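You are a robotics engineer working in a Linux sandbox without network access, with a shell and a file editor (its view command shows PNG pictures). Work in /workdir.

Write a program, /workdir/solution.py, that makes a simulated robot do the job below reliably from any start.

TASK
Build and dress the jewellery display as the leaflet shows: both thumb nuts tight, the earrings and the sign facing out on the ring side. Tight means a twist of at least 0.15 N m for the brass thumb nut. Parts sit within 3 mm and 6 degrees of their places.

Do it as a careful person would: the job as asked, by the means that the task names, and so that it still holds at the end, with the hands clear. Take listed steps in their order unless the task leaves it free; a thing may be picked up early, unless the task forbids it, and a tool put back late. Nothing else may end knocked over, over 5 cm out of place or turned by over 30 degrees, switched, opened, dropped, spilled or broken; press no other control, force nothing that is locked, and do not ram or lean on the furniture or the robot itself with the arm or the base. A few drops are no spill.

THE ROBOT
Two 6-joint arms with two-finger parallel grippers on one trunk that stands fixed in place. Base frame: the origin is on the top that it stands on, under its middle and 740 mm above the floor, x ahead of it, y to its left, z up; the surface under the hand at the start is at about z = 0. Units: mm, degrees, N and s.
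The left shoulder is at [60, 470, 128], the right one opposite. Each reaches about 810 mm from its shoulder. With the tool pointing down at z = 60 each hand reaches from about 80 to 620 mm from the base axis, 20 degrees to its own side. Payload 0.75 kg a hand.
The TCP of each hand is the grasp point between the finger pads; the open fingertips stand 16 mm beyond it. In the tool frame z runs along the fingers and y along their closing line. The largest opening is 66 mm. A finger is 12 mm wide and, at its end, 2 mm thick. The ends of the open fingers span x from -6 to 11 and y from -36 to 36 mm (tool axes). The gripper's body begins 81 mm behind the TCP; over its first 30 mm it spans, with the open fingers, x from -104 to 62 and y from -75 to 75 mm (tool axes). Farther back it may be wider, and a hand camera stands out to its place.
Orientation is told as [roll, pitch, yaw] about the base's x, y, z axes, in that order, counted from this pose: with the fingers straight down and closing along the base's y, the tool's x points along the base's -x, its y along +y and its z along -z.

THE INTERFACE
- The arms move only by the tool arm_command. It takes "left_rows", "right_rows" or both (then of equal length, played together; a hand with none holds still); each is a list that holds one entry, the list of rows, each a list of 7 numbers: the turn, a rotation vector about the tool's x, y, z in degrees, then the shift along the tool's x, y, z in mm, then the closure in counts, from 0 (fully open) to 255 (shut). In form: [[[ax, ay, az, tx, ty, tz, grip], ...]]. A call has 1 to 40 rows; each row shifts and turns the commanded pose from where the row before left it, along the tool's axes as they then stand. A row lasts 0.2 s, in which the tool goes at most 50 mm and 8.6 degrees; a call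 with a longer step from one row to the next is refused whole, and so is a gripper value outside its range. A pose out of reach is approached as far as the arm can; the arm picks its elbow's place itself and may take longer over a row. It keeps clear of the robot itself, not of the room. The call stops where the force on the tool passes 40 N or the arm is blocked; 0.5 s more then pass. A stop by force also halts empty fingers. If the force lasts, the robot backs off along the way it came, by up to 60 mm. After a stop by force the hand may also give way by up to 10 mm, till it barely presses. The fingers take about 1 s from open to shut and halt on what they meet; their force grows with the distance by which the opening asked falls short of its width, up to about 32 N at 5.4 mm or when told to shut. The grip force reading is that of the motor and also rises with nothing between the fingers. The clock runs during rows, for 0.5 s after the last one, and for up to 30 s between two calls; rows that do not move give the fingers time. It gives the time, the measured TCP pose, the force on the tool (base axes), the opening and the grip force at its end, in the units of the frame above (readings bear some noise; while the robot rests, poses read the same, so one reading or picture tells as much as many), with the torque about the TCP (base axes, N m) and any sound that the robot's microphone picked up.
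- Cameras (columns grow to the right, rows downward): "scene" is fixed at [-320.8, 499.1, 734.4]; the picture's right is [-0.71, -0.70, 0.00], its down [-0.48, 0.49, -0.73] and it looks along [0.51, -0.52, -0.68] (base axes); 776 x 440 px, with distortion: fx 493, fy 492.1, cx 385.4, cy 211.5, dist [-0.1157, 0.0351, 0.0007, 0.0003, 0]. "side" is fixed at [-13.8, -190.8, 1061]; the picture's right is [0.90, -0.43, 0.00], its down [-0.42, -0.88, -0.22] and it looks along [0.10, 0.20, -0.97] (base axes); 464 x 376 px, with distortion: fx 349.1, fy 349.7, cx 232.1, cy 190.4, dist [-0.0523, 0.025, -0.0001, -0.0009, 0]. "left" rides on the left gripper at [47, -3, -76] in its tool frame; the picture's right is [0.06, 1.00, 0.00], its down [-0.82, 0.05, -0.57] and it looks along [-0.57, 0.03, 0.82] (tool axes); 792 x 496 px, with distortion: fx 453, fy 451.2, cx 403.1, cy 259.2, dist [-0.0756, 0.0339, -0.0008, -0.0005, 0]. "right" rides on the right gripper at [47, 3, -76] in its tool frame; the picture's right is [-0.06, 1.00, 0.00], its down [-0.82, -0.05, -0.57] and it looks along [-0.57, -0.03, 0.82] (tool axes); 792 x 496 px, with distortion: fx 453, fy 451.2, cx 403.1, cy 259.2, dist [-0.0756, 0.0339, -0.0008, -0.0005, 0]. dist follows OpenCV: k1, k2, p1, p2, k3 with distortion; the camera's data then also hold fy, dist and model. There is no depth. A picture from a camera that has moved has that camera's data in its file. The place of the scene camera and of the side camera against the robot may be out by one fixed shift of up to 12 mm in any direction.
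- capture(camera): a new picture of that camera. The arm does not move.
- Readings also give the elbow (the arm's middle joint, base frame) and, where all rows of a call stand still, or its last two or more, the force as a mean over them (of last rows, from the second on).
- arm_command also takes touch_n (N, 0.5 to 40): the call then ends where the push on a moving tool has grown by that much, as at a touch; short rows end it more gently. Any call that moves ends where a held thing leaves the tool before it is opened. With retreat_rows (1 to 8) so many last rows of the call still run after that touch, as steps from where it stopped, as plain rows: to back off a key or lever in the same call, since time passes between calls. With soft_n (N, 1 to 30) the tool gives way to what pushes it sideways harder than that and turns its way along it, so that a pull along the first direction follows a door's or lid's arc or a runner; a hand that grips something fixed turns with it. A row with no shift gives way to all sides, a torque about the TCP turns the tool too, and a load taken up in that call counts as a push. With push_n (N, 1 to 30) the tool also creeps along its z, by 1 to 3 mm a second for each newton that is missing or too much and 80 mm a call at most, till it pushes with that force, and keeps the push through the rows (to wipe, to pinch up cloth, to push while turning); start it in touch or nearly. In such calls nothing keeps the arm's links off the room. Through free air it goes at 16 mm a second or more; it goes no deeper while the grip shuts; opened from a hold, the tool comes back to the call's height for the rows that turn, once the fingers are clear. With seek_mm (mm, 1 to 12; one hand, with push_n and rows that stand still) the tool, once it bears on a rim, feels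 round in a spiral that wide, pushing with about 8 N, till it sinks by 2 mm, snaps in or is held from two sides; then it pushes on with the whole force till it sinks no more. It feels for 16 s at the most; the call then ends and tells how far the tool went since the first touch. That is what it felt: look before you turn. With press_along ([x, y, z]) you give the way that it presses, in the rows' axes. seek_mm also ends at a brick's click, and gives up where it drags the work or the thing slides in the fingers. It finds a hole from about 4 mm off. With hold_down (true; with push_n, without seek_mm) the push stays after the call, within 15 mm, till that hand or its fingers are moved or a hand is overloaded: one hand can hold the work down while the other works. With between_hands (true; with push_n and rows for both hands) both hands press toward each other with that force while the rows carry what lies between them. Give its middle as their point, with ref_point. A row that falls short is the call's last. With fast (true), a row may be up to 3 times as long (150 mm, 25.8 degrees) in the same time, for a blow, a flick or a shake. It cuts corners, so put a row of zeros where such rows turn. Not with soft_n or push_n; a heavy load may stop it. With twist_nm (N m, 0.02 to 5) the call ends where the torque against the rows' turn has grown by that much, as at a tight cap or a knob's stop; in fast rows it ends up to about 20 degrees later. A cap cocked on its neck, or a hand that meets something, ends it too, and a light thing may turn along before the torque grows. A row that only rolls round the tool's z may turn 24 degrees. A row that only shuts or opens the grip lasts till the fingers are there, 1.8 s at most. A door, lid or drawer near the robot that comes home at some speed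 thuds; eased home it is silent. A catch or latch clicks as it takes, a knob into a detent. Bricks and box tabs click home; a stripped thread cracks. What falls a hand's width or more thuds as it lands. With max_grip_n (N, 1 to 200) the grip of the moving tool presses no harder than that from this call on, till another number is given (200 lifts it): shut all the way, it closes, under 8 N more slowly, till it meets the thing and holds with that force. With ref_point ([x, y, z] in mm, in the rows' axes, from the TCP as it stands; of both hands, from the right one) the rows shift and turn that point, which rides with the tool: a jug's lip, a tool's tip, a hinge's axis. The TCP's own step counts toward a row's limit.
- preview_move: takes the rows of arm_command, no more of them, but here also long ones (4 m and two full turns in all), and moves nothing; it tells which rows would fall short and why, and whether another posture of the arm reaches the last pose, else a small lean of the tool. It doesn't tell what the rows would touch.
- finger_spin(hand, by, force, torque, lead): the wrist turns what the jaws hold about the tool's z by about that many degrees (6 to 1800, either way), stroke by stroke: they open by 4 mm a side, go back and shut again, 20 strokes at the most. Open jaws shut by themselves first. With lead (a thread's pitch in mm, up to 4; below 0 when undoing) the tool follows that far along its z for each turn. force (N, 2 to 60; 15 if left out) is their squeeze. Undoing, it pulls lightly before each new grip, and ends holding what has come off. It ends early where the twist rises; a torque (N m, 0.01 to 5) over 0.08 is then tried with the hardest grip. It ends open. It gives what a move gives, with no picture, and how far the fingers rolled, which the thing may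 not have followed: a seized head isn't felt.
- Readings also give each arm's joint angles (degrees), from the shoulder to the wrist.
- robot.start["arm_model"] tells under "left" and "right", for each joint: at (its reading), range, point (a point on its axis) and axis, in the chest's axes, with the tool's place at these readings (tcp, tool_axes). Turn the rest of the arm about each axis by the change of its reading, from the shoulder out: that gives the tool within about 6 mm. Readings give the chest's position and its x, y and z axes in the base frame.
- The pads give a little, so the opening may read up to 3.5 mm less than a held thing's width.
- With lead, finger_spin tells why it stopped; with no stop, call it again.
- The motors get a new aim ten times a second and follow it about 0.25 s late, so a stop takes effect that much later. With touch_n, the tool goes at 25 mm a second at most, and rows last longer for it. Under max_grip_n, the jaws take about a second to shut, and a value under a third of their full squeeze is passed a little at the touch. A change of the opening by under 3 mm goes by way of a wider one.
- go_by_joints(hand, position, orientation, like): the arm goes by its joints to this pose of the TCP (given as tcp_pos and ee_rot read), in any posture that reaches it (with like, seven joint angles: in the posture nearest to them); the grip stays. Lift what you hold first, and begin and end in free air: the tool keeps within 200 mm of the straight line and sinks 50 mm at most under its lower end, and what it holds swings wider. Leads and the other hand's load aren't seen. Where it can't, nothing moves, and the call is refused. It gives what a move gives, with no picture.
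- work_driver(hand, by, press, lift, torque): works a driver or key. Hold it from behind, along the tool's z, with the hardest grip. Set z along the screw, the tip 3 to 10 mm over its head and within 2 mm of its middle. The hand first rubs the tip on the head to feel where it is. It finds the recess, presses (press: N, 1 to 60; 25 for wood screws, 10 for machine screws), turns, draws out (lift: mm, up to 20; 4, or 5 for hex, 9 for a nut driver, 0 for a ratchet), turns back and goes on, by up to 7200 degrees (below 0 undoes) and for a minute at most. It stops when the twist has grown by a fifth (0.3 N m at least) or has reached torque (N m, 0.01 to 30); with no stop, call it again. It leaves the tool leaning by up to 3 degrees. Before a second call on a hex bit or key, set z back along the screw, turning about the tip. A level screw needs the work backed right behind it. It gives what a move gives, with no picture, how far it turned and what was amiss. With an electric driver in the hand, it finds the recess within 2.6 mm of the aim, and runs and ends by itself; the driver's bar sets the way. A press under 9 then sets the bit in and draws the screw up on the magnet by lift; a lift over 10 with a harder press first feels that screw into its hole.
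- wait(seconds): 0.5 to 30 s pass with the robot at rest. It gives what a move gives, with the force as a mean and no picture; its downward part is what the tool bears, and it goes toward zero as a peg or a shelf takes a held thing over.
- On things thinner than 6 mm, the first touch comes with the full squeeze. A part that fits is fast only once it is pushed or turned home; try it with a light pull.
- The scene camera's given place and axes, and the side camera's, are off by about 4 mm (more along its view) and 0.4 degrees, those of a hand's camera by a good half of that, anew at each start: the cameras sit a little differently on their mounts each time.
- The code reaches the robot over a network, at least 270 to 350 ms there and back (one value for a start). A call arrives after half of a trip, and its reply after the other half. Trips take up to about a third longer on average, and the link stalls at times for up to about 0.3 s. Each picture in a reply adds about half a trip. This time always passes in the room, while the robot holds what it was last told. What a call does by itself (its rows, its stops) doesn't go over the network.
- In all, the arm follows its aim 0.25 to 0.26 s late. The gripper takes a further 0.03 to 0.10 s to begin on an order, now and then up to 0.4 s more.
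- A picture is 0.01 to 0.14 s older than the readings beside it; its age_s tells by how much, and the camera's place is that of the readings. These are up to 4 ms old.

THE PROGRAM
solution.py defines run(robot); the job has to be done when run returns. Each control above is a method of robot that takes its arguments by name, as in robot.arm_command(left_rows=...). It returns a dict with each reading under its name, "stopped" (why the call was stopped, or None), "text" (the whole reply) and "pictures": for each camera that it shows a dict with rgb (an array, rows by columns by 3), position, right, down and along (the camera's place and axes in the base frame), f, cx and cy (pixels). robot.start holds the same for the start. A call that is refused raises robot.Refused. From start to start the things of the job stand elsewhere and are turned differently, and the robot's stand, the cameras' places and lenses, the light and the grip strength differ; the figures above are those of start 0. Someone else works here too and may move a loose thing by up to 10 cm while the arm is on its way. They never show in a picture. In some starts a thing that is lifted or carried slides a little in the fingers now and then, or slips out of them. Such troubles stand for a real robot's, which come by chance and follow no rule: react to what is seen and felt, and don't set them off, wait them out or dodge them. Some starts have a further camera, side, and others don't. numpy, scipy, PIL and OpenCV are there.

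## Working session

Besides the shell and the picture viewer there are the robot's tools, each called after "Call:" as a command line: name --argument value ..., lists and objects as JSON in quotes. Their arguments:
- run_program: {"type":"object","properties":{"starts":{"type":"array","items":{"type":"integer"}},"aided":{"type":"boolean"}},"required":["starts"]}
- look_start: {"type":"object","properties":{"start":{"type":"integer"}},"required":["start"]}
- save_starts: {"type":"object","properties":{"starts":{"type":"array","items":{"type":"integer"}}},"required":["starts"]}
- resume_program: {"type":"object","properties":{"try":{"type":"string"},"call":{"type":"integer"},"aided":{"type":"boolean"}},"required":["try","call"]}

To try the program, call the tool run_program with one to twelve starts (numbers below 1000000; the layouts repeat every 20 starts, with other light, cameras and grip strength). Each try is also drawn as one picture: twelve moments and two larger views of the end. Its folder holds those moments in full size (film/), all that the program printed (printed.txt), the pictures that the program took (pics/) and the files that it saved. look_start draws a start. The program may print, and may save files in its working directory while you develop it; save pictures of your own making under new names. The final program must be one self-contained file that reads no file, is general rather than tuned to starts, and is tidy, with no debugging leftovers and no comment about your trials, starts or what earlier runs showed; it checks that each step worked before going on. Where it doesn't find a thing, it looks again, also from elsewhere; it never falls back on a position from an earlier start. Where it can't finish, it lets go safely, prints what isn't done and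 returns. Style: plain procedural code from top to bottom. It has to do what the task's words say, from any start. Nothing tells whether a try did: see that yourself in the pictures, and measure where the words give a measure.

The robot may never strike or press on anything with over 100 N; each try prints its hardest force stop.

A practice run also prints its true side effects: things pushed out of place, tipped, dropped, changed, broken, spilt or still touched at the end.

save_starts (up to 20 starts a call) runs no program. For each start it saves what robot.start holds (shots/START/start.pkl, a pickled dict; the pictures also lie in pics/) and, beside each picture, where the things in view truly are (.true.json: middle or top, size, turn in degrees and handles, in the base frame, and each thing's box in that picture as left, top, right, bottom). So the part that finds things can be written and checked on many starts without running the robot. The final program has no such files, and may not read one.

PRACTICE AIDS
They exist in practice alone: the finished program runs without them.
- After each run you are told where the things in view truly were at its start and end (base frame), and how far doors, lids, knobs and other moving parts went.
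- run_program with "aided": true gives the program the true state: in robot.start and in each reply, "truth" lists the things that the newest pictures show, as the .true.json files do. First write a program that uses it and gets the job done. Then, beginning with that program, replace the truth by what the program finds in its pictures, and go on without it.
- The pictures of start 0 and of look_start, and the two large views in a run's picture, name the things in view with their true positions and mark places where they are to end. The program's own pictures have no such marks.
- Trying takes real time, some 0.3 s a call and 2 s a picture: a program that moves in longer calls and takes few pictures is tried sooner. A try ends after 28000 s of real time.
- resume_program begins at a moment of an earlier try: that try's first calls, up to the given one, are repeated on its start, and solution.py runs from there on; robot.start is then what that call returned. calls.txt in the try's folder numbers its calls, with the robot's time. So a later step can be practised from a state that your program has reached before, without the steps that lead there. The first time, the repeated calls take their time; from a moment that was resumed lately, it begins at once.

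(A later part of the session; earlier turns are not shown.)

View /workdir/v/b.png

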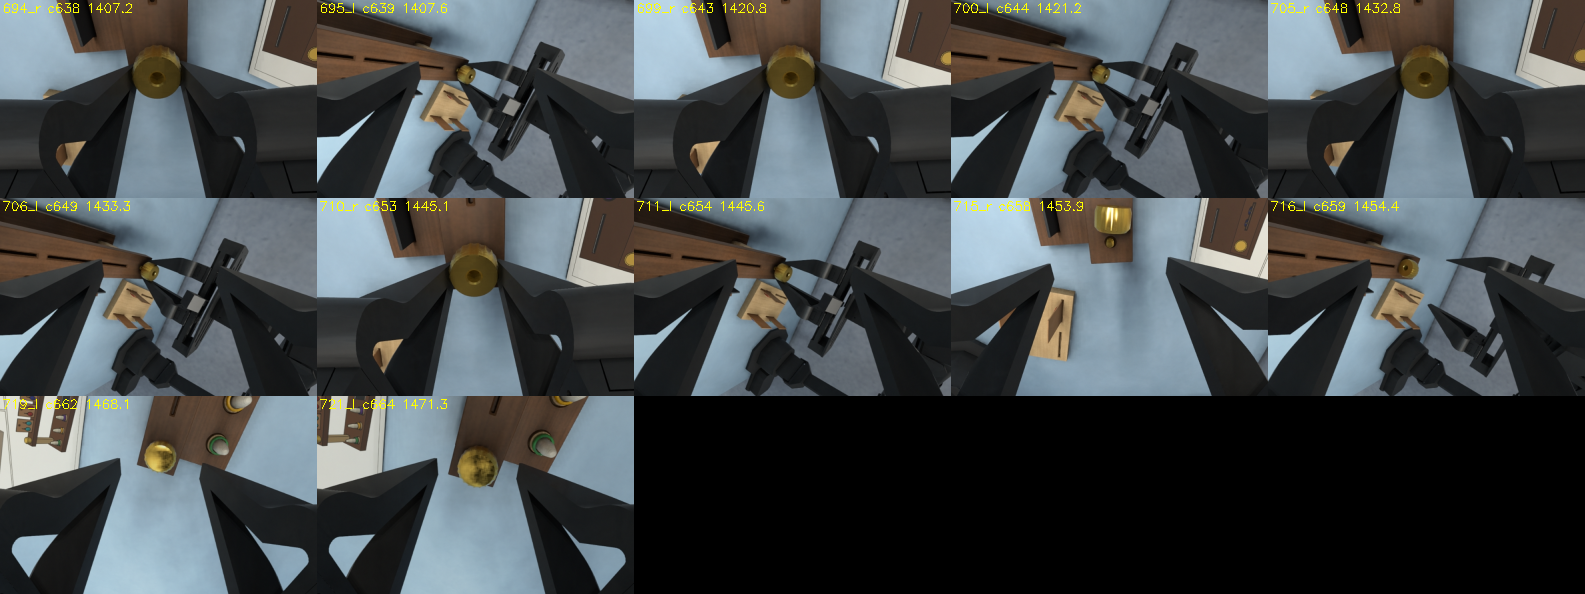

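View /workdir/v/a.png

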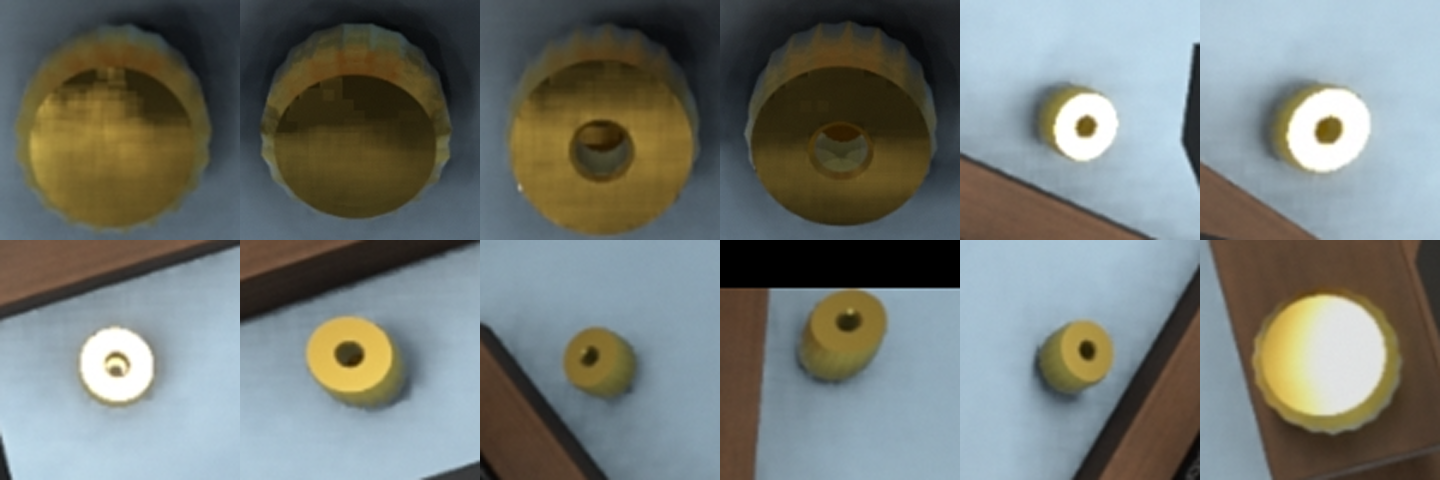

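```bash
cd /workdir; cat src/c_vision.py src/e_look.py
```

```text
# ---------------------------------------------------------------------------
# Pictures, and fitting shapes to them
# ---------------------------------------------------------------------------

def tint(rgb):
    logs = np.log(rgb + 4.0)
    return np.stack([logs[..., 0] - logs[..., 1], logs[..., 2] - logs[..., 1], logs[..., 1]], -1)


def table_tint(rgb):
    """The table's colour as this camera renders it: that of the bluest of the bright pixels."""
    tints = tint(cv2.resize(rgb, None, fx=0.125, fy=0.125, interpolation=cv2.INTER_AREA)).reshape(-1, 3)
    tints = tints[tints[:, 2] > np.percentile(tints[:, 2], 95) - 0.5]
    blueness = tints[:, 1] - tints[:, 0]
    tints = tints[blueness > np.percentile(blueness, 97) - 0.08]
    return np.r_[np.median(tints[:, :2], 0), np.percentile(tints[:, 2], 80)]


def likeness(tints, colour):
    """How well tints, counted from the table's, match a colour (its number in COLOURS), from 0 to 1."""
    ranges = np.moveaxis(np.array(list(COLOURS.values()), np.float32)[colour], -1, 0)
    middle, half = (ranges[1::2] + ranges[::2]) / 2, (ranges[1::2] - ranges[::2]) / 2
    hue, saturation = np.degrees(np.arctan2(tints[..., 1], tints[..., 0])), np.hypot(tints[..., 0], tints[..., 1])
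    beyond = ((np.abs(wrapped(hue - middle[0])) - half[0]) * saturation / 2.0,
              (np.abs(saturation - middle[1]) - half[1]) / 0.05, (np.abs(tints[..., 2] - middle[2]) - half[2]) / 0.2)
    return np.exp(-sum(excess.clip(min=0) ** 2 for excess in beyond))


def make_picture(data, white, pose, on=None):
    return Record(rgb=data["rgb"], white=white, pose=pose, on=on, screens=[], maps={},
                  focal=np.array([data["f"], data.get("fy", data["f"])]),
                  centre=np.array([data["cx"], data["cy"]]), dist=data.get("dist", [0] * 5))


def to_pixels(picture, points):
    """Pixels of points given in the base frame, and whether each is within the picture."""
    x, y, z = np.moveaxis(carry(inv(world(picture)), points), -1, 0)
    x, y = x / np.maximum(z, 1), y / np.maximum(z, 1)
    k1, k2, p1, p2, _ = picture.dist
    r = np.minimum(x * x + y * y, 2)
    gain = 1 + k1 * r + k2 * r * r
    pixels = np.stack([x * gain + 2 * p1 * x * y + p2 * (r + 2 * x * x),
                       y * gain + 2 * p2 * x * y + p1 * (r + 2 * y * y)], -1) * picture.focal + picture.centre
    size = np.array(picture.rgb.shape[1::-1])
    return pixels, (z > 10) & (np.abs(pixels - size / 2) < size / 2 - 4).all(-1)


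def sample(image, pixels):
    pixels = pixels.astype(np.float32)
    return cv2.remap(image, pixels[..., 0], pixels[..., 1], cv2.INTER_LINEAR, borderMode=cv2.BORDER_REPLICATE)


def hidden_by(thing, eye, points, margin):
    """Which points the thing, grown by the margin, hides from the eye."""
    into = inv(world(thing))
    eye, points = carry(into, [eye])[0], carry(into, points)
    sight = (points - eye) / norm(points - eye, axis=1, keepdims=True)
    near = norm(np.cross(sight, thing.shape.middle - eye), axis=1) < thing.shape.radius + 3
    hidden = np.zeros(len(points), bool)
    for planes in thing.shape.hulls if near.any() else ():
        at_eye = planes[:, :3] @ eye + planes[:, 3] - margin
        at_point = points[near] @ planes[:, :3].T + planes[:, 3] - margin
        crossing = at_eye / (at_eye - at_point + 1e-9)
        enter = np.where(at_eye > 0, np.where(at_point > 0, 2, crossing), 0).max(1)
        leave = np.where((at_eye <= 0) & (at_point > 0), crossing, 1).min(1)
        hidden[near] |= enter < leave
    return hidden


def edges_in_view(thing, picture, depth=np.inf, screened=True):
    """The thing's outline, its sharp edges at least that many pixels inside it, and which points can be seen."""
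    shape, pose, eye = thing.shape, world(thing), world(picture)[:3, 3]
    facing = np.einsum("nfk,nk->nf", shape.faces, carry(inv(pose), [eye]) - shape.points) > 0
    outline = facing[:, 0] != facing[:, 1]
    index = np.flatnonzero(outline | (facing[:, 0] & shape.sharp & (depth < np.inf)))
    index = index[~hidden_by(thing, eye, carry(pose, shape.probes[index]), -0.05)]
    points, outline = carry(pose, shape.points[index]), outline[index]
    pixels, seen = to_pixels(picture, points)
    along = to_pixels(picture, points + 0.1 * shape.along[index] @ pose[:3, :3].T)[0] - pixels
    outward = to_pixels(picture, points + 0.1 * shape.outward[index] @ pose[:3, :3].T)[0] - pixels
    normals = along[:, ::-1] * [1, -1] / (norm(along, axis=1, keepdims=True) + 1e-9)
    normals *= np.where((normals * outward).sum(1) < 0, -1, 1)[:, None]
    if outline.any():
        nearest = np.flatnonzero(outline)[cdist(pixels, pixels[outline]).argmin(1)]
        seen &= outline | (np.abs(((pixels - pixels[nearest]) * normals[nearest]).sum(1)) > depth)
    for other in picture.screens if screened else ():
        if other.name != thing.name and seen.any():
            seen[seen] = ~hidden_by(other, eye, points[seen], 0.8)
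    return Record(points=points, pixels=pixels, normals=normals, seen=seen, outline=outline,
                  length=(10 * norm(along, axis=1)).clip(max=20), colour=shape.colour[index])


def edge_candidates(thing, picture, reach):
    """For each edge point in sight, the likeliest steps in the picture within reach (pixels) across the edge."""
    view = edges_in_view(thing, picture, max(4, reach / 3))
    edges = Record(**{key: value[view.seen] for key, value in vars(view).items()})
    count = len(edges.points)
    edges.share = edges.length @ edges.outline / (view.length @ view.outline + 1e-6)
    edges.offsets = edges.weights = np.zeros((count, 4))
    if count == 0:
        return edges
    steps = np.arange(-reach - 3, reach + 4)
    across = edges.pixels[:, None] + steps[:, None] * edges.normals[:, None]
    aside = (edges.normals[:, ::-1] * [1, -1])[:, None]
    image = picture.rgb.astype(np.float32)
    profile = np.mean([sample(image, across + k * aside) for k in (-1.5, -0.5, 0.5, 1.5)], 0)
    slope = norm(profile[:, 3:-1] - profile[:, 1:-3], axis=2)
    before, peak, after = slope[:, :-2], slope[:, 1:-1], slope[:, 2:]
    contrast = (peak / (0.07 * profile[:, 3:-3].mean(2) + 3)) ** 2
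    tints = tint(profile) - picture.white
    own, table = likeness(tints, edges.colour[:, None]), likeness(tints, list(COLOURS).index("table"))
    change = np.maximum(own[:, :-6] * (1 - 0.6 * own[:, 6:]), 0.7 * (table[:, 6:] - table[:, :-6]))
    plausible = np.where(edges.outline[:, None], change, 1 - np.maximum(table[:, 6:], table[:, :-6]))
    weights = ((peak >= before) & (peak > after)) * contrast / (1 + contrast) * (0.15 + 0.85 * plausible)
    offsets = steps[3:-3] + 0.5 * (before - after) / np.minimum(before - 2 * peak + after, -1e-3)
    best = np.argsort(-weights, 1)[:, :4]
    edges.weights = np.take_along_axis(weights, best, 1)
    edges.offsets = np.where(edges.weights > 0, np.take_along_axis(offsets, best, 1), 0)
    return edges


def edge_rates(edges, thing, picture, free):
    """How many pixels each edge point moves across its edge for each twist component of each free node."""
    nudged = to_pixels(picture, edges.points[:, None] + 0.01 * np.eye(3))[0]
    gradient = ((nudged - edges.pixels[:, None]) * edges.normals[:, None]).sum(2) * 100
    columns = []
    for node, _ in free:
        pose = world(node)
        local = gradient @ pose[:3, :3]
        sign = int(rides_on(thing, node)) - int(rides_on(picture, node))
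        columns.append(sign * np.c_[local, np.radians(np.cross(carry(inv(pose), edges.points), local))])
    return np.hstack(columns)


def fit(things, pictures, free, reaches):
    """Move the free nodes, each a (node, spread of its twist), till the things' edges lie on the pictures'.

    Several guesses within the spread are refined side by side, and the one that explains most edges wins.
    """
    spread = np.concatenate([sd for _, sd in free]).astype(float)
    origins = [node.pose for node, _ in free]
    state, information = np.zeros(len(spread)), np.eye(len(spread))
    random = np.random.default_rng(0)
    for reach in reaches:
        found = [(edge_candidates(thing, picture, reach), thing, picture) for thing in things for picture in pictures]
        rates = np.vstack([edge_rates(*entry, free) for entry in found]) * spread
        if len(rates) < 6:
            break
        offsets = np.vstack([edges.offsets for edges, _, _ in found]) + (rates @ state)[:, None]
        weights = np.vstack([edges.weights for edges, _, _ in found])
        worth = np.concatenate([edges.length.clip(max=8) / 8 * np.where(edges.outline, 1, 0.5 if reach > 3 else 0.03)
                                for edges, _, _ in found])
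        scatter = random.normal(size=(40 if reach > 3 else 1, len(spread)))
        scatter *= np.minimum(1.5, 0.5 * reach / (np.sqrt((rates ** 2).mean(0)) + 1e-9))
        scatter[0] = 0
        guesses = state + scatter
        for blur in np.geomspace(max(1.2, reach / 4), 1.2 if reach > 7 else 0.7, 9):
            misses = offsets - (guesses @ rates.T)[..., None]
            belief = weights * np.exp(-0.5 * (misses / blur) ** 2)
            total = belief.sum(2) + 0.1
            pull = belief * (worth / total)[..., None] / blur ** 2
            normal = np.swapaxes(rates * pull.sum(2)[..., None], 1, 2) @ rates + np.eye(len(spread))
            guesses = np.linalg.solve(normal, ((pull * offsets).sum(2) @ rates)[..., None])[..., 0]
        best = np.argmax(np.log(total) @ worth - 0.5 * (guesses ** 2).sum(1))
        state, information = guesses[best], normal[best]
        for (node, _), origin, twist in zip(free, origins, (state * spread).reshape(-1, 6)):
            node.pose = origin @ from_twist(twist)
    return inv(information) * np.outer(spread, spread)


def support(thing, pictures):
    """The share of the thing's outline in sight that the pictures bear out, and how much of it is in sight."""
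    found = [edge_candidates(thing, picture, 3) for picture in pictures]
    borne = sum((e.weights * (np.abs(e.offsets) < 1.6)).max(1) @ (e.length * e.outline) for e in found)
    return borne / (sum(e.length @ e.outline for e in found) + 10), max(e.share for e in found)


def blind_map(picture):
    """1 where the picture shows the room, 0 where a gripper is in the way."""
    if "clear" not in picture.maps:
        size = picture.rgb.shape[1::-1]
        grid = np.stack(np.meshgrid(np.arange(4.0, size[0], 8), np.arange(4.0, size[1], 8)), -1)
        rays = cv2.undistortPoints(((grid - picture.centre) / picture.focal).reshape(-1, 1, 2), np.eye(3),
                                   np.array(picture.dist, float))[:, 0]
        points = carry(world(picture), 450 * np.c_[rays, np.ones(len(rays))])
        hidden = np.any([hidden_by(screen, world(picture)[:3, 3], points, 0.8)
                         for screen in picture.screens if screen.kind == "gripper"], 0)
        picture.maps["clear"] = cv2.resize(np.uint8(~hidden).reshape(grid.shape[:2]), size)
    return picture.maps["clear"]


def colour_map(picture, colour):
    if colour not in picture.maps:
        tints = tint(cv2.GaussianBlur(picture.rgb.astype(np.float32), (0, 0), 0.8)) - picture.white.astype(np.float32)
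        picture.maps[colour] = (255 * cv2.GaussianBlur(likeness(tints, colour), (0, 0), 0.8)).astype(np.uint8)
    return picture.maps[colour]


def contrast_scores(thing, pictures, shifts, band):
    """For each shift of the thing, how much more of its colour lies just inside its outline than just outside."""
    gained, sighted = np.zeros(len(shifts)), np.zeros(len(shifts))
    corners = carry(world(thing), thing.shape.points[::len(thing.shape.points) // 12]) + shifts[::11, None]
    for picture in pictures:
        if not to_pixels(picture, corners)[1].any():
            continue
        view = edges_in_view(thing, picture, screened=False)
        lengths = np.cumsum(view.length)
        if not view.outline.any():
            continue
        chosen = np.searchsorted(lengths, (np.arange(40) + 0.5) / 40 * lengths[-1])
        pixels, seen = to_pixels(picture, view.points[chosen] + shifts[:, None])
        seen = seen * sample(blind_map(picture), pixels)
        step = view.normals[chosen] * band * picture.focal[0] / norm(view.points.mean(0) - world(picture)[:3, 3])
        for colour in set(view.colour[chosen]):
            own, image = view.colour[chosen] == colour, colour_map(picture, colour)
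            inside, outside = (sample(image, pixels[:, own] + k * step[own]) / 255 for k in (-1, 1.3))
            gained += ((inside - outside) * seen[:, own]).sum(1) / 40
        sighted += seen.mean(1)
    return gained / (sighted + 0.2)


def footing(thing):
    """A point under the thing's middle, a little above what it rests on."""
    middle, corners = carry(thing.pose, [thing.shape.middle]), carry(thing.pose, thing.shape.corners)
    return np.c_[middle[:, :2], corners[:, 2].min() + 7]


def sweep(thing, pictures, poses, span, step, avoid=()):
    """Put the thing where its colours match best, within the span of one of the poses; give that match."""
    line = np.arange(-(span // step), span // step + 1) * step
    shifts = np.array(list(product(line, line, [0])), float)
    results = []
    for thing.pose in poses:
        scores = contrast_scores(thing, pictures, shifts, max(1.6, 0.6 * step))
        places = footing(thing) + shifts
        for other in avoid:
            if norm(world(other)[:2, 3] - thing.pose[:2, 3]) < 2 * (span + other.shape.radius):
                scores[gaps_to(other, places) < 6] = -1
        results.append((scores.max(), shift(*shifts[scores.argmax()]) @ thing.pose))
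    score, thing.pose = max(results, key=lambda result: result[0])
    return score


# ---------------------------------------------------------------------------
# Looking, and calibrating the arms
# ---------------------------------------------------------------------------

FREE_SPOTS = [(x, y, 10.0) for x in range(-75, 651, 25) for y in range(-575, 576, 25)
              if np.hypot(x, y) > 70 and np.hypot(x - 60, abs(y) - 470) > 140]
WORKED = np.array([0 <= x <= 600 and abs(y) <= 500 and np.hypot(x, y) < 650 for x, y, _ in FREE_SPOTS])
TABLE_SPOTS, RIM_SPOTS = np.array(FREE_SPOTS)[WORKED], np.array(FREE_SPOTS)[~WORKED]


def look(hand):
    """A picture from the hand's camera. It rides on the hand, so it holds only till the hand moves."""
    data = JOB.robot.capture(camera=hand.name)["pictures"][hand.name]
    reading = camera_pose(data) @ inv(hand.read_mount)
    hand.skews.append(true_joints(hand, reading) - hand.joints)
    note_pose(hand, reading_at(hand, true_joints(hand, reading) - np.median(hand.skews, 0)))
    picture = make_picture(data, hand.white, hand.mount, hand)
    picture.hand, picture.reading = hand, reading
    picture.screens = JOB.things + hand.body + other_hand(hand).body
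    return picture


def keep(picture):
    """Fix a picture, and the grippers that it shows, where they are now."""
    picture.screens = [make_thing(s.name, s.kind, world(s), None, s.shape) if s.kind == "gripper" else s
                       for s in picture.screens]
    attach(picture, None)
    return picture


def imagined_picture(hand, joints):
    """The camera as it would stand in that posture, with the fingers open."""
    tool = Record(pose=tool_pose(hand, joints), on=None)
    picture = make_picture(hand.lens, hand.white, hand.mount, tool)
    picture.screens = [make_thing(f.name, f.kind, shift(y=f.on.side * FULL_OPENING / 2), tool, f.shape)
                       for f in hand.body[:4]]
    return picture


def viewpoints(hand, targets, distances, leans, count=400, beside=(), floor=0.0):
    """Random postures, clear of everything and ahead of the pole, from which the camera looks at a target."""
    uniform = JOB.random.uniform
    cameras = (shift(*JOB.random.choice(targets, count).T) @ turn(Z, uniform(0, 360, count))
               @ turn(Y, 180 + uniform(*leans, count)) @ turn(Z, uniform(0, 360, count))
               @ shift(z=-uniform(*distances, count)) @ turn(X, -7))
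    joints = arm_joints(hand, cameras[cameras[:, 0, 3] > 60] @ inv(hand.mount))
    joints = joints[(joint_margin(hand, joints) > 3) & (np.abs(joints[:, 3]) < 65) & (joints[:, 4] > 30)]
    return np.vstack([batch[clearance(hand, batch, FULL_OPENING, beside=beside, floor=floor) > 18]
                      for batch in np.array_split(joints, len(joints) // 100 + 1)])


def effort(hand, joints):
    """About how many seconds the way to each posture takes."""
    return np.abs((joints - hand.joints) / JOINT_RATES).max(-1)


def rest_posture(hand):
    return np.array([-5 * hand.side, -15, 85, 0, 100, 0.0])


def stand_back(hand):
    """Take a hand to its place of rest; if the other is in its way and free, that one goes first."""
    if effort(hand, rest_posture(hand)) > 0.2:
        try:
            travel(hand, rest_posture(hand))
        except Trouble:
            if other_hand(hand).held:
                raise
            travel(other_hand(hand), rest_posture(other_hand(hand)))
            travel(hand, rest_posture(hand))


def fit_mount(hand, pictures):
    """Find where the camera sits on the hand from the fingers that it sees."""
    camera = Record(pose=hand.read_mount, on=hand)
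    views = [make_picture(dict(hand.lens, rgb=picture.rgb), hand.white, np.eye(4), camera) for picture in pictures]
    for view in views:
        view.screens = [make_thing("knuckle", f.kind, f.pose, f.on, f.shape) for f in hand.body[1:4:2]]
    covariance = fit(hand.body[0:4:2], views, [(camera, [1.5, 1.5, 3, 0.25, 0.25, 0.25])], (24, 10, 4, 3))
    hand.mount = hand.finger_mount = camera.pose
    hand.mount_weight = inv(np.linalg.cholesky(covariance + np.diag([0.25, 0.25, 0.3, 0.01, 0.01, 0.05]) ** 2))


def sight_base(base, picture, reaches):
    """The base's pose in a picture's own frame, with its weights; None if the picture doesn't bear it out."""
    seen = make_thing(base.name, base.kind, base.pose)
    covariance = fit([seen], [picture], [(seen, [10, 10, 10, 2, 2, 2])], reaches)
    borne, share = support(seen, [picture])
    log("sight", picture.hand.name, borne, share, to_twist(inv(base.pose) @ seen.pose))
    if borne < 0.75 or share < 0.35:
        return None
    noise = np.diag([0.25, 0.25, 0.25, 0.05, 0.05, 0.05]) ** 2
    return Record(hand=picture.hand, reading=picture.reading, pose=inv(world(picture)) @ seen.pose,
                  weight=inv(np.linalg.cholesky(2 * covariance + noise)))


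def adjust_arms(base, sightings):
    """Fit the joints' zero errors, the mounts and the places of arms and base to all sightings; give the misfit."""
    def unpack(values):
        return shift(*values[:2]) @ turn(Z, values[2]), [np.split(arm, [6, 9]) for arm in np.split(values[3:], 2)]

    def misfit(values):
        pose, arms = unpack(values)
        terms = []
        for hand, (offsets, stand, mount) in zip(JOB.hands, arms):
            terms += [offsets / [1.5, 0.6, 0.6, 4, 4, 4], stand / [9, 9, 2], hand.mount_weight @ mount]
            own = [s for s in sightings if s.hand is hand]
            if own:
                joints = arm_joints(hand, shift(*stand) @ np.array([s.reading for s in own]), 0)
                tools = tool_pose(hand, joints - np.median(hand.skews, 0) + offsets)
                cameras = tools @ hand.finger_mount @ from_twist(mount)
                terms += [s.weight @ to_twist(inv(camera @ s.pose) @ pose) for s, camera in zip(own, cameras)]
        return np.concatenate(terms)

    guess = np.r_[base.pose[:2, 3], heading(base.pose), *(np.r_[h.offsets, h.stand, np.zeros(6)] for h in JOB.hands)]
    guess = least_squares(misfit, guess, method="lm", xtol=1e-5).x
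    result = least_squares(misfit, guess, loss="cauchy", f_scale=3, max_nfev=10)
    base.pose, arms = unpack(result.x)
    log("adjust", result.x, np.sqrt(np.mean(result.fun ** 2)))
    for hand, (offsets, stand, mount) in zip(JOB.hands, arms):
        hand.offsets, hand.stand, hand.mount = offsets, stand, hand.finger_mount @ from_twist(mount)
        note_pose(hand, hand.reading)
        note_aim(hand, hand.aim)
    return np.sqrt(np.mean(result.fun ** 2))


def spot_base(picture):
    """Search one picture for the base, whichever way round it lies."""
    base = make_thing("base", "base", None)
    middles = [shift(x, y) for x in (260, 460) for y in (-100, 100)]
    sweep(base, [picture], [at @ turn(Z, angle) for at in middles for angle in range(-180, 0, 10)], 100, 10)
    sweep(base, [picture], [base.pose @ turn(Z, angle) for angle in range(-8, 9, 2)], 16, 4)
    ways = [make_thing(base.name, base.kind, base.pose @ turn(Z, angle)) for angle in (0, 180)]
    scores = []
    for way in ways:
        fit([way], [picture], [(way, [8, 8, 20, 4, 4, 2])], (36, 24, 12, 5, 3))
        edges = edge_candidates(way, picture, 3)
        scores.append(((edges.weights * (np.abs(edges.offsets) < 1.6)).max(1) - 0.15).sum())
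    log("spot", scores, to_twist(base.pose))
    return ways[np.argmax(scores)]


def calibrate(base):
    """Look at the base from many postures of each arm and learn from that where the hands truly are."""
    for hand in JOB.hands:
        fit_mount(hand, [Record(rgb=hand.lens["rgb"])])
    sightings = []
    for hand in JOB.hands:
        stand_back(other_hand(hand))
        beside, pictures, done = [other_hand(hand).joints], [], []
        while len(done) < 8 and len(pictures) < 16:
            if done:
                postures = viewpoints(hand, [base.pose[:3, 3] + [0, 0, 20]], (250, 330), (5, 45), 1500, beside, 137)
                novelty = cdist(postures * [1, 2, 1, 2, 2, 0.7], np.array(done) * [1, 2, 1, 2, 2, 0.7]).min(1)
                travel(hand, postures[np.argmax(novelty - 6 * effort(hand, postures))])
            else:
                target = base.pose[:3, 3] + JOB.random.normal(0, [50, 50, 0]) * bool(pictures)
                postures = viewpoints(hand, [target], (380, 430), (15, 35), 1500, beside, 162)
                travel(hand, postures[np.argmin(effort(hand, postures))])
            pictures.append(look(hand))
            sighting = done and sight_base(base, pictures[-1], (45, 20, 8, 3))
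            if not sighting:
                guess = spot_base(pictures[-1])
                if sightings and abs(wrapped(heading(guess.pose) - heading(base.pose))) > 90:
                    guess.pose = guess.pose @ turn(Z, 180)
                sighting = sight_base(guess, pictures[-1], (3, 3))
                if sighting and not sightings:
                    base.pose = guess.pose
            if sighting:
                sightings.append(sighting)
                done.append(hand.joints)
                adjust_arms(base, sightings)
        if len(done) < 5:
            raise Trouble("the %s camera doesn't find the base" % hand.name)
        fit_mount(hand, pictures)
        if adjust_arms(base, sightings) > 5:
            raise Trouble("the pictures disagree about where the base is")


def survey(spots):
    """Pictures that together show each of these spots on the table twice."""
    views = []
    for hand in JOB.hands:
        clear = blind_map(imagined_picture(hand, hand.joints))
        clear = cv2.erode(clear, np.ones((41, 41), np.uint8), borderValue=0)
        for joints in viewpoints(hand, spots, (300, 400), (0, 35), 1500, [rest_posture(other_hand(hand))], 162)[:300]:
            camera = imagined_picture(hand, joints)
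            pixels, seen = to_pixels(camera, spots)
            sight = world(camera)[:3, 3] - spots
            slant = norm(sight[:, :2], axis=1) / sight[:, 2]       # from straight above, glare hides the colours
            seen &= (sample(clear, pixels[None])[0] > 0) & (norm(sight, axis=1) < 480) & (slant > 0.25) & (slant < 1.1)
            views.append(Record(name=len(views), hand=hand, joints=joints, seen=seen))
    wanted, chosen = np.full(len(spots), 2), []
    while views and len(chosen) < 18:
        view = max(views, key=lambda v: v.seen @ wanted ** 2 * (1 - abs(v.joints[5]) / 900))
        if view.seen @ wanted ** 2 <= 10:
            break
        chosen.append(view)
        views.remove(view)
        wanted = (wanted - view.seen).clip(min=0)
    log("survey", len(chosen), np.bincount(wanted))
    pictures = []
    for hand in sorted(JOB.hands, key=lambda h: -effort(h, rest_posture(h))):
        own = [view for view in chosen if view.hand is hand]
        while own:
            view = min(own, key=lambda v: effort(hand, v.joints))
            own.remove(view)
            stand_back(other_hand(hand))
            hand.closure = 0
            travel(hand, view.joints)
            pictures.append(keep(look(hand)))
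    return pictures


def set_up(robot):
    JOB.robot, JOB.random, JOB.troubles = robot, np.random.default_rng(1), 0
    JOB.hands = [make_hand("left", 1, robot.start), make_hand("right", -1, robot.start)]
    JOB.things = [make_thing("pole", "pole", np.eye(4))]
    JOB.things += [make_thing(h.name + " foot", "arm foot", shift(*h.shoulder[:2])) for h in JOB.hands]
    JOB.base = make_thing("base", "base", shift(360))       # the search for it begins straight ahead
    JOB.leaflet = make_thing("leaflet", "leaflet", None)
    JOB.missing = [make_thing("%s %d" % (kind, k), kind, None) for k, kind in enumerate(LOOSE_KINDS)]
    JOB.slots = {}                                          # for each kind of card, the slots that it fits
    note_readings(robot.start)
```

```bash
cd /workdir; cat src/y_dev.py dev/x21.py build.sh dev/core.py dev/rep.py; ls dev | tr '\n' ' '
```

```text
import pickle, time, traceback, io
np.set_printoptions(suppress=True, linewidth=250, precision=2)
DEV = Record(file=None, clock=0, pics={}, npic=0, ncall=0, nsnap=0, truth=None, quiet=False, keep=[])
def log(*a):
    s = "%6.1f c%d p%d " % (DEV.clock, DEV.ncall, DEV.npic) + " ".join("%.2f" % v if isinstance(v, (float, np.floating)) else str(np.array(v) if isinstance(v, (list, tuple)) else v) for v in a)
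    if DEV.file: DEV.file.write(s + "\n"); DEV.file.flush()
    elif not DEV.quiet: print(s)
class Saver(pickle.Pickler):
    def persistent_id(self, o):
        if isinstance(o, Proxy): return ("robot", 0)
        if isinstance(o, np.ndarray) and o.ndim >= 2 and o.dtype == np.uint8:
            return ("rgb", DEV.pics.get(o[::40, ::40].tobytes(), None)) if o.ndim == 3 else ("map", 0)
        if isinstance(o, Record) and hasattr(o, "hulls"):
            for k, v in SHAPES.items():
                if v is o: return ("shape", k)
def snapshot(tag, *extra):
    if DEV.file:
        DEV.nsnap += 1
        with open("snap%03d.pkl" % DEV.nsnap, "wb") as f: Saver(f).dump((JOB, extra))
        log("SNAP", DEV.nsnap, tag, __import__("resource").getrusage(0).ru_maxrss // 1000)
class Proxy:
    def __init__(self, robot):
        self.r, self.start, self.Refused = robot, robot.start, robot.Refused
        for c, p in robot.start.get("pictures", {}).items(): DEV.pics[p["rgb"][::40, ::40].tobytes()] = c
        self.known = {}; self.f = open("trace.txt", "w"); self.g = open("replies.pkl", "wb")
        pickle.dump(("start", {k: v for k, v in robot.start.items() if k != "pictures"}), self.g)
    def __getattr__(self, name):
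        def call(**kw):
            r = getattr(self.r, name)(**kw)
            DEV.ncall += 1
            DEV.clock = r.get("clock", DEV.clock)
            DEV.truth = r.get("truth", DEV.truth)
            DEV.reply = r
            pickle.dump((name, dict({k: v for k, v in r.items() if k != "pictures"}, kw=kw)), self.g); self.g.flush()
            for c, p in r.get("pictures", {}).items():
                DEV.pics[p["rgb"][::40, ::40].tobytes()] = DEV.npic; DEV.npic += 1
            h = "left" if "left_rows" in kw else "right" if "right_rows" in kw else kw.get("hand")
            odd = [l for l in r["text"].split("\n") if not l.startswith(("clock", "left_", "right_", "chest", "left joints", "right joints", "stops so far"))]
            self.f.write("%d %.1f %s %s %s %s\n" % (DEV.ncall, DEV.clock, name, {k: len(v[0]) if "_rows" in k and k != "retreat_rows" else v for k, v in kw.items()},
                [r.get(h + k) for k in ("_tcp_pos", "_ee_rot", "_wrist_force", "_wrist_torque", "_width", "_gripper_force")] if h else "", odd if h else "")); self.f.flush()
            for t in r.get("truth") or []:
                c = np.array(t["centre"]); K = self.known.setdefault(t["name"], [])
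                if DEV.ncall > 90 and min([norm(c - k) for k in K] + [99]) > 5 and min(norm(c - r.get(hd.name + "_tcp_pos", hd.pose[:3, 3])) for hd in JOB.hands) > 70: log("MOVED", t["name"], c, t["yaw"], t["tilt"])
                if min([norm(c - k) for k in K] + [99]) > 2: K.append(c)
            if h and odd: log("NOTE", name, h, " | ".join(odd)[:400])
            return r
        return call
def restore(robot, blob):
    import base64, zlib
    class U(pickle.Unpickler):
        def persistent_load(self, k):
            if k[0] == "shape": return SHAPES[k[1]]
            if k[0] == "rgb": return np.zeros((496, 792, 3), np.uint8)
    vars(JOB).update(vars(U(io.BytesIO(zlib.decompress(base64.b64decode(blob)))).load()[0]))
    JOB.robot = robot
    for h in JOB.hands: note_pose(h, h.reading)
def log_truth(part):
    T = [t for t in DEV.truth or [] if isinstance(t, dict)]
    B = [t for t in T if t["name"] == "display base"]
    if B:
        B = shift(*B[0]["centre"][:2]) @ turn(Z, B[0]["yaw"])
        for t in T:
            c = carry(inv(B), [t["centre"]])[0]
            if part.kind in t["name"] and abs(c[0]) < 140 and abs(c[1]) < 65:
                log("TRUTH", t["name"], c, wrapped(t["yaw"] - heading(B)), {k: v for k, v in t.items() if k == "tilt"})
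def wrap(fn):
    def run(robot):
        DEV.file = open("log.txt", "w")
        try: fn(Proxy(robot))
        except Exception: log(traceback.format_exc()); print(traceback.format_exc()[-200:]); snapshot("crash")
        log("END cpu", time.process_time(), "MB", __import__("resource").getrusage(0).ru_maxrss // 1000)
    return run


_line_up, _height_over, _install, _persist = line_up, height_over, install, persist
XP = Record(bias=0, count=0)
def install(wanted):
    return _install([w for w in wanted if w[0] in ("post", "shelf", "nut")])
def name_cards(): pass
def straighten(cards): pass
def tighten(nut, run): pass
def line_up(part, way, hands):
    stances, ends, to_hand = _line_up(part, way, hands)
    XP.bias = 0
    if part.kind == "nut" and way.seat.depth:
        JOB.troubles = 11
        log("XP lined", [(t["centre"][2], t["tilt"]) for t in DEV.truth if t["name"] in ("slotted shelf", "square post")].__repr__())
    if part.kind == "nut" and way.seat.depth and not hasattr(part, "tried"):
        part.tried = True
        rng = np.random.default_rng(int(abs(world(part)[0, 3]) * 1000))
        mode = "retry" if rng.uniform() < 0.25 else "miss"
        XP.bias = dict(retry=1.3, miss=0)[mode]
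        off = carry(turn(Z, rng.uniform(0, 360)), [[rng.uniform(3, 4.5), 0, 0]])[0]
        log("XP", mode, off)
        if mode != "retry":
            to_hand = shift(*off) @ to_hand
            settle(way.hand, to_hand @ tool_over(way, way.seat.depth), ends, 0.8, 7)
    return stances, ends, to_hand
def height_over(*a): return _height_over(*a) + XP.bias
#!/bin/bash
# build.sh [experiment]: development build
cd /workdir; (cat src/[a-y]_*.py; [ -n "$1" ] && cat dev/$1.py; echo; echo "run = wrap(run)") > solution.py; python -m py_compile solution.py
import glob,pickle,sys,os,json
for _f in sorted(glob.glob('/workdir/src/[a-y]_*.py')): exec(compile(open(_f).read(),_f,'exec'))
np.set_printoptions(suppress=True,linewidth=200,precision=2)
def draw(pic,things,k=1,gam=.7,box=None):
    im=(255*(pic.rgb[:,:,::-1]/255)**gam).astype(np.uint8)
    x0,y0,x1,y1=box or (0,0,im.shape[1],im.shape[0])
    im=cv2.resize(im[y0:y1,x0:x1],None,fx=k,fy=k,interpolation=cv2.INTER_CUBIC if k>1 else cv2.INTER_AREA)
    for t in things:
        e=edge_candidates(t,pic,3)
        ok=(e.weights*(np.abs(e.offsets)<1.6)).max(1)
        for p,o in zip(e.pixels,ok):
            c=(0,255,0) if o>.5 else (0,255,255) if o>.2 else (0,0,255)
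            cv2.circle(im,tuple(int(v) for v in (((p-[x0,y0])+.5)*k-.5)*16),14,c,-1,cv2.LINE_AA,4)
    return im
def hs(ims):
    H=max(i.shape[0] for i in ims);return np.hstack([np.pad(i,((0,H-i.shape[0]),(0,3),(0,0))) for i in ims])
def vs(ims):
    H=max(i.shape[1] for i in ims);return np.vstack([np.pad(i,((0,3),(0,H-i.shape[1]),(0,0))) for i in ims])
def grid(ims,n,out='/workdir/v/a.png'): cv2.imwrite(out,vs([hs(ims[i:i+n]) for i in range(0,len(ims),n)]))
def campose(c):
    T=shift(*c['position']);T[:3,:3]=Rotation.from_matrix(np.array([c['right'],c['down'],c['along']]).T).as_matrix();return T
def truths(s):
    T={}
    for f in glob.glob(f'/workdir/shots/{s%20}/pics/*.true.json'):
        for t in json.load(open(f))['things']: T[(t['name'],tuple(t['centre']))]=t
    return [T[k] for k in sorted(T)]
def mount0(s):
    T=shift(47.2,-3*s,-75.9);T[:3,:3]=Rotation.from_matrix(np.array([[.06*s,.9982,0],[-.817,.049*s,-.5746],[-.5736,.0345*s,.8184]]).T).as_matrix();return T
def picfiles(run):
    F=sorted(glob.glob(f'/workdir/runs/{run}/pics/*.png'),key=lambda f:int(os.path.basename(f).split('_')[0]))
    return F[len(F)-open(f'/workdir/runs/{run}/trace.txt').read().count(' capture '):]
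def picdata(f):
    d=json.load(open(f[:-4]+'.json'));d['rgb']=cv2.imread(f)[:,:,::-1].copy();return d
def loadsnap(run,n):
    files=picfiles(run)
    class U(pickle.Unpickler):
        def persistent_load(self,k):
            if k[0]=='shape': return SHAPES[k[1]]
            if k[0]=='rgb' and k[1] is None: return np.zeros((496,792,3),np.uint8)
            if k[0]=='rgb': return cv2.imread(files[k[1]] if isinstance(k[1],int) else f'/workdir/runs/{run}/pics/000_{k[1]}.png')[:,:,::-1].copy()
    job,extra=U(open(f'/workdir/runs/{run}/snap{n:03d}.pkl','rb')).load()
    vars(JOB).update(vars(job))
    for e in extra:
        for p in e if isinstance(e,list) else [e]:
            if hasattr(p,'maps'): p.maps={}
    return extra
def named(n): return [t for t in JOB.things if t.name==n][0]
KIND={'display base':'base','slotted shelf':'shelf','ring cone':'cone','square post':'post','brass thumb nut':'nut','small sign':'sign','jade ring':'jade','amber ring':'amber','amethyst ring':'amethyst'}
def true_things(ts):
    out=[]
    for i,t in enumerate(ts):
        k=KIND.get(t['name']) or (t['name'].split()[0] if 'earring' in t['name'] else None)
        if k is None: continue
        if k not in SHAPES: k='card'
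        out.append(make_thing(t['name']+str(i),k,shift(t['centre'][0],t['centre'][1],t['foot_top_z'][0])@turn(Z,t['yaw'])))
    return out
def pix_rays(p,step):
    H,W=p.rgb.shape[:2];g=np.stack(np.meshgrid(np.arange(0.,W,step),np.arange(0.,H,step)),-1)
    r=cv2.undistortPoints(((g-p.centre)/p.focal).reshape(-1,1,2),np.eye(3),np.array(p.dist,float))[:,0]
    return carry(world(p),900*np.c_[r,np.ones(len(r))]),g.shape[:2]
def gather(p,things,C):
    pts,sh=pix_rays(p,2);eye=world(p)[:3,3];M=[]
    for t in things:
        if norm(world(t)[:3,3]-eye)>480 or not to_pixels(p,carry(world(t),t.shape.points))[1].any(): continue
        cols=list(dict.fromkeys(t.shape.colour))
        for k,hl in enumerate(t.shape.hulls):
            s=make_thing('x','x',world(t),None,Record(**dict(vars(t.shape),hulls=[hl])))
            m=hidden_by(s,eye,pts,0).reshape(sh);M.append((t,list(COLOURS)[cols[min(k,len(cols)-1)]],m))
    tot=sum(m.astype(int) for _,_,m in M);T=tint(cv2.GaussianBlur(p.rgb.astype(np.float32),(0,0),.8))[::2,::2]-p.white
    clear=cv2.erode(blind_map(p),np.ones((15,15),np.uint8))[::2,::2]>0
    for t,c,m in M:
        m=cv2.erode(np.uint8(m&(tot==1)&clear),np.ones((3,3),np.uint8))>0;v=T[m]
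        if c in('jade','amber','amethyst'): v=v[norm(v[:,:2],axis=1)>.15]
        C.setdefault(c,[]).append(v[np.random.permutation(len(v))[:60]])
    return T,tot,clear,pts,sh
def scatter(C,out='/workdir/v/a.png'):
    col=dict(table=(255,200,120),walnut=(20,60,140),beech=(120,220,240),white=(255,255,255),brass=(0,200,160),kraft=(200,120,255),black=(128,128,128),jade=(0,255,0),amber=(0,120,255),amethyst=(255,0,200),turquoise=(255,255,0),carnelian=(0,0,255),lapis=(255,0,0))
    ims=[]
    for (i,j),(xr,yr) in zip(((0,1),(0,2),(1,2)),(((-1.2,1.4),(1,-2.2)),((-1.2,1.4),(.5,-2.7)),((-1.8,.8),(.5,-2.7)))):
        im=np.zeros((640,520,3),np.uint8)
        for v in np.arange(-3,2,.2):
            x=int((v-xr[0])*200);y=int((yr[0]-v)*200);cv2.line(im,(x,0),(x,640),(40,40,40));cv2.line(im,(0,y),(640,y),(40,40,40));cv2.putText(im,'%.1f'%v,(x,10),0,.3,(255,255,255));cv2.putText(im,'%.1f'%v,(0,y),0,.3,(255,255,255))
        for c,v in C.items():
            v=np.vstack(v);v=v[np.random.permutation(len(v))[:3000]];x=((v[:,i]-xr[0])*200).astype(int).clip(0,519);y=((yr[0]-v[:,j])*200).astype(int).clip(0,639);im[y,x]=col[c]
        ims.append(im)
    grid(ims,3,out)
def truth_here(s):
    T=true_things(truths(s));B=[t for t in T if t.kind=='base'][0];M=named('base').pose@inv(B.pose)
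    for t in T: t.pose=M@t.pose
    return T
def rectify(p,pose,xs,zs,k=5,axes=(0,2),off=0):
    u,v=np.meshgrid(np.arange(xs[0],xs[1],1/k),np.arange(zs[1],zs[0],-1/k));P=np.full(u.shape+(3,),float(off));P[...,axes[0]]=u;P[...,axes[1]]=v
    im=sample(p.rgb,to_pixels(p,carry(pose,P))[0])[:,:,::-1];im=(255*(im/255)**.6).astype(np.uint8).copy()
    for x in range(-(-xs[0]//10)*10,xs[1],10):
        for z in range(-(-zs[0]//10)*10,zs[1],10): cv2.circle(im,(int((x-xs[0])*k),int((zs[1]-z)*k)),1,(0,0,255) if x and z else (0,255,0),-1)
    return im
import glob
def rep(a,b,count=1):
    n=0
    for f in glob.glob('/workdir/src/*.py'):
        s=open(f).read()
        if a in s:
            n+=s.count(a);open(f,'w').write(s.replace(a,b))
    if n!=count: print('!!! replaced',n,'times:',a[:70])
def redef(src):
    import re
    for part in re.split(r'\n\n\n(?=def )',src.strip('\n')):
        name=re.match(r'def (\w+)',part).group(1);n=0
        for f in glob.glob('/workdir/src/*.py'):
            s=open(f).read();m=re.search(r'^def %s\(.*?\n\n\n'%name,s,re.S|re.M)
            if m: n+=1;open(f,'w').write(s[:m.start()]+part+'\n\n\n'+s[m.end():])
        if n!=1: print('!!! redef',name,n)
X.pkl a1.py a10.py a11.py a2.py a3.py a4.py a5.py a6.py a7.py a8.py a9.py basetop.npy c1.py c2.py cal.pkl core.py ct.py d1.py e1.py e2.py e3.py e4.py e5.py f1.py fake0.py fin.py ih.py jf.py jf2.py jf3.py jl.py kin.py lg lib0.py m1.py m2.py mc1.txt mc2.txt mt.py na.py names.py ov.py pl.py pl2.py pl3.py r1.py rep.py rows209.txt s1.py s2.py sg.pkl sh1.py sh2.py sights.pkl sm st.py t1.py t10.py t11.py t12.py t13.py t2.py t20.py t21.py t22.py t23.py t24.py t25.py t26.py t3.py t4.py t40.py t41.py t42.py t43.py t44.py t45.py t46.py t47.py t48.py t5.py t50.py t51.py t52.py t53.py t54.py t55.py t56.py t57.py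 t58.py t59.py t5b.py t6.py t60.py t61.py t62.py t63.py t64.py t65.py t66.py t67.py t68.py t69.py t7.py t70.py t71.py t72.py t73.py t74.py t75.py t8.py t9.py tr.py vis0.py x1.py x2.py x20.py x21.py x3.py x30.py x31.py x32.py x4.py x5.py x6.py x7.py x8.py 
```

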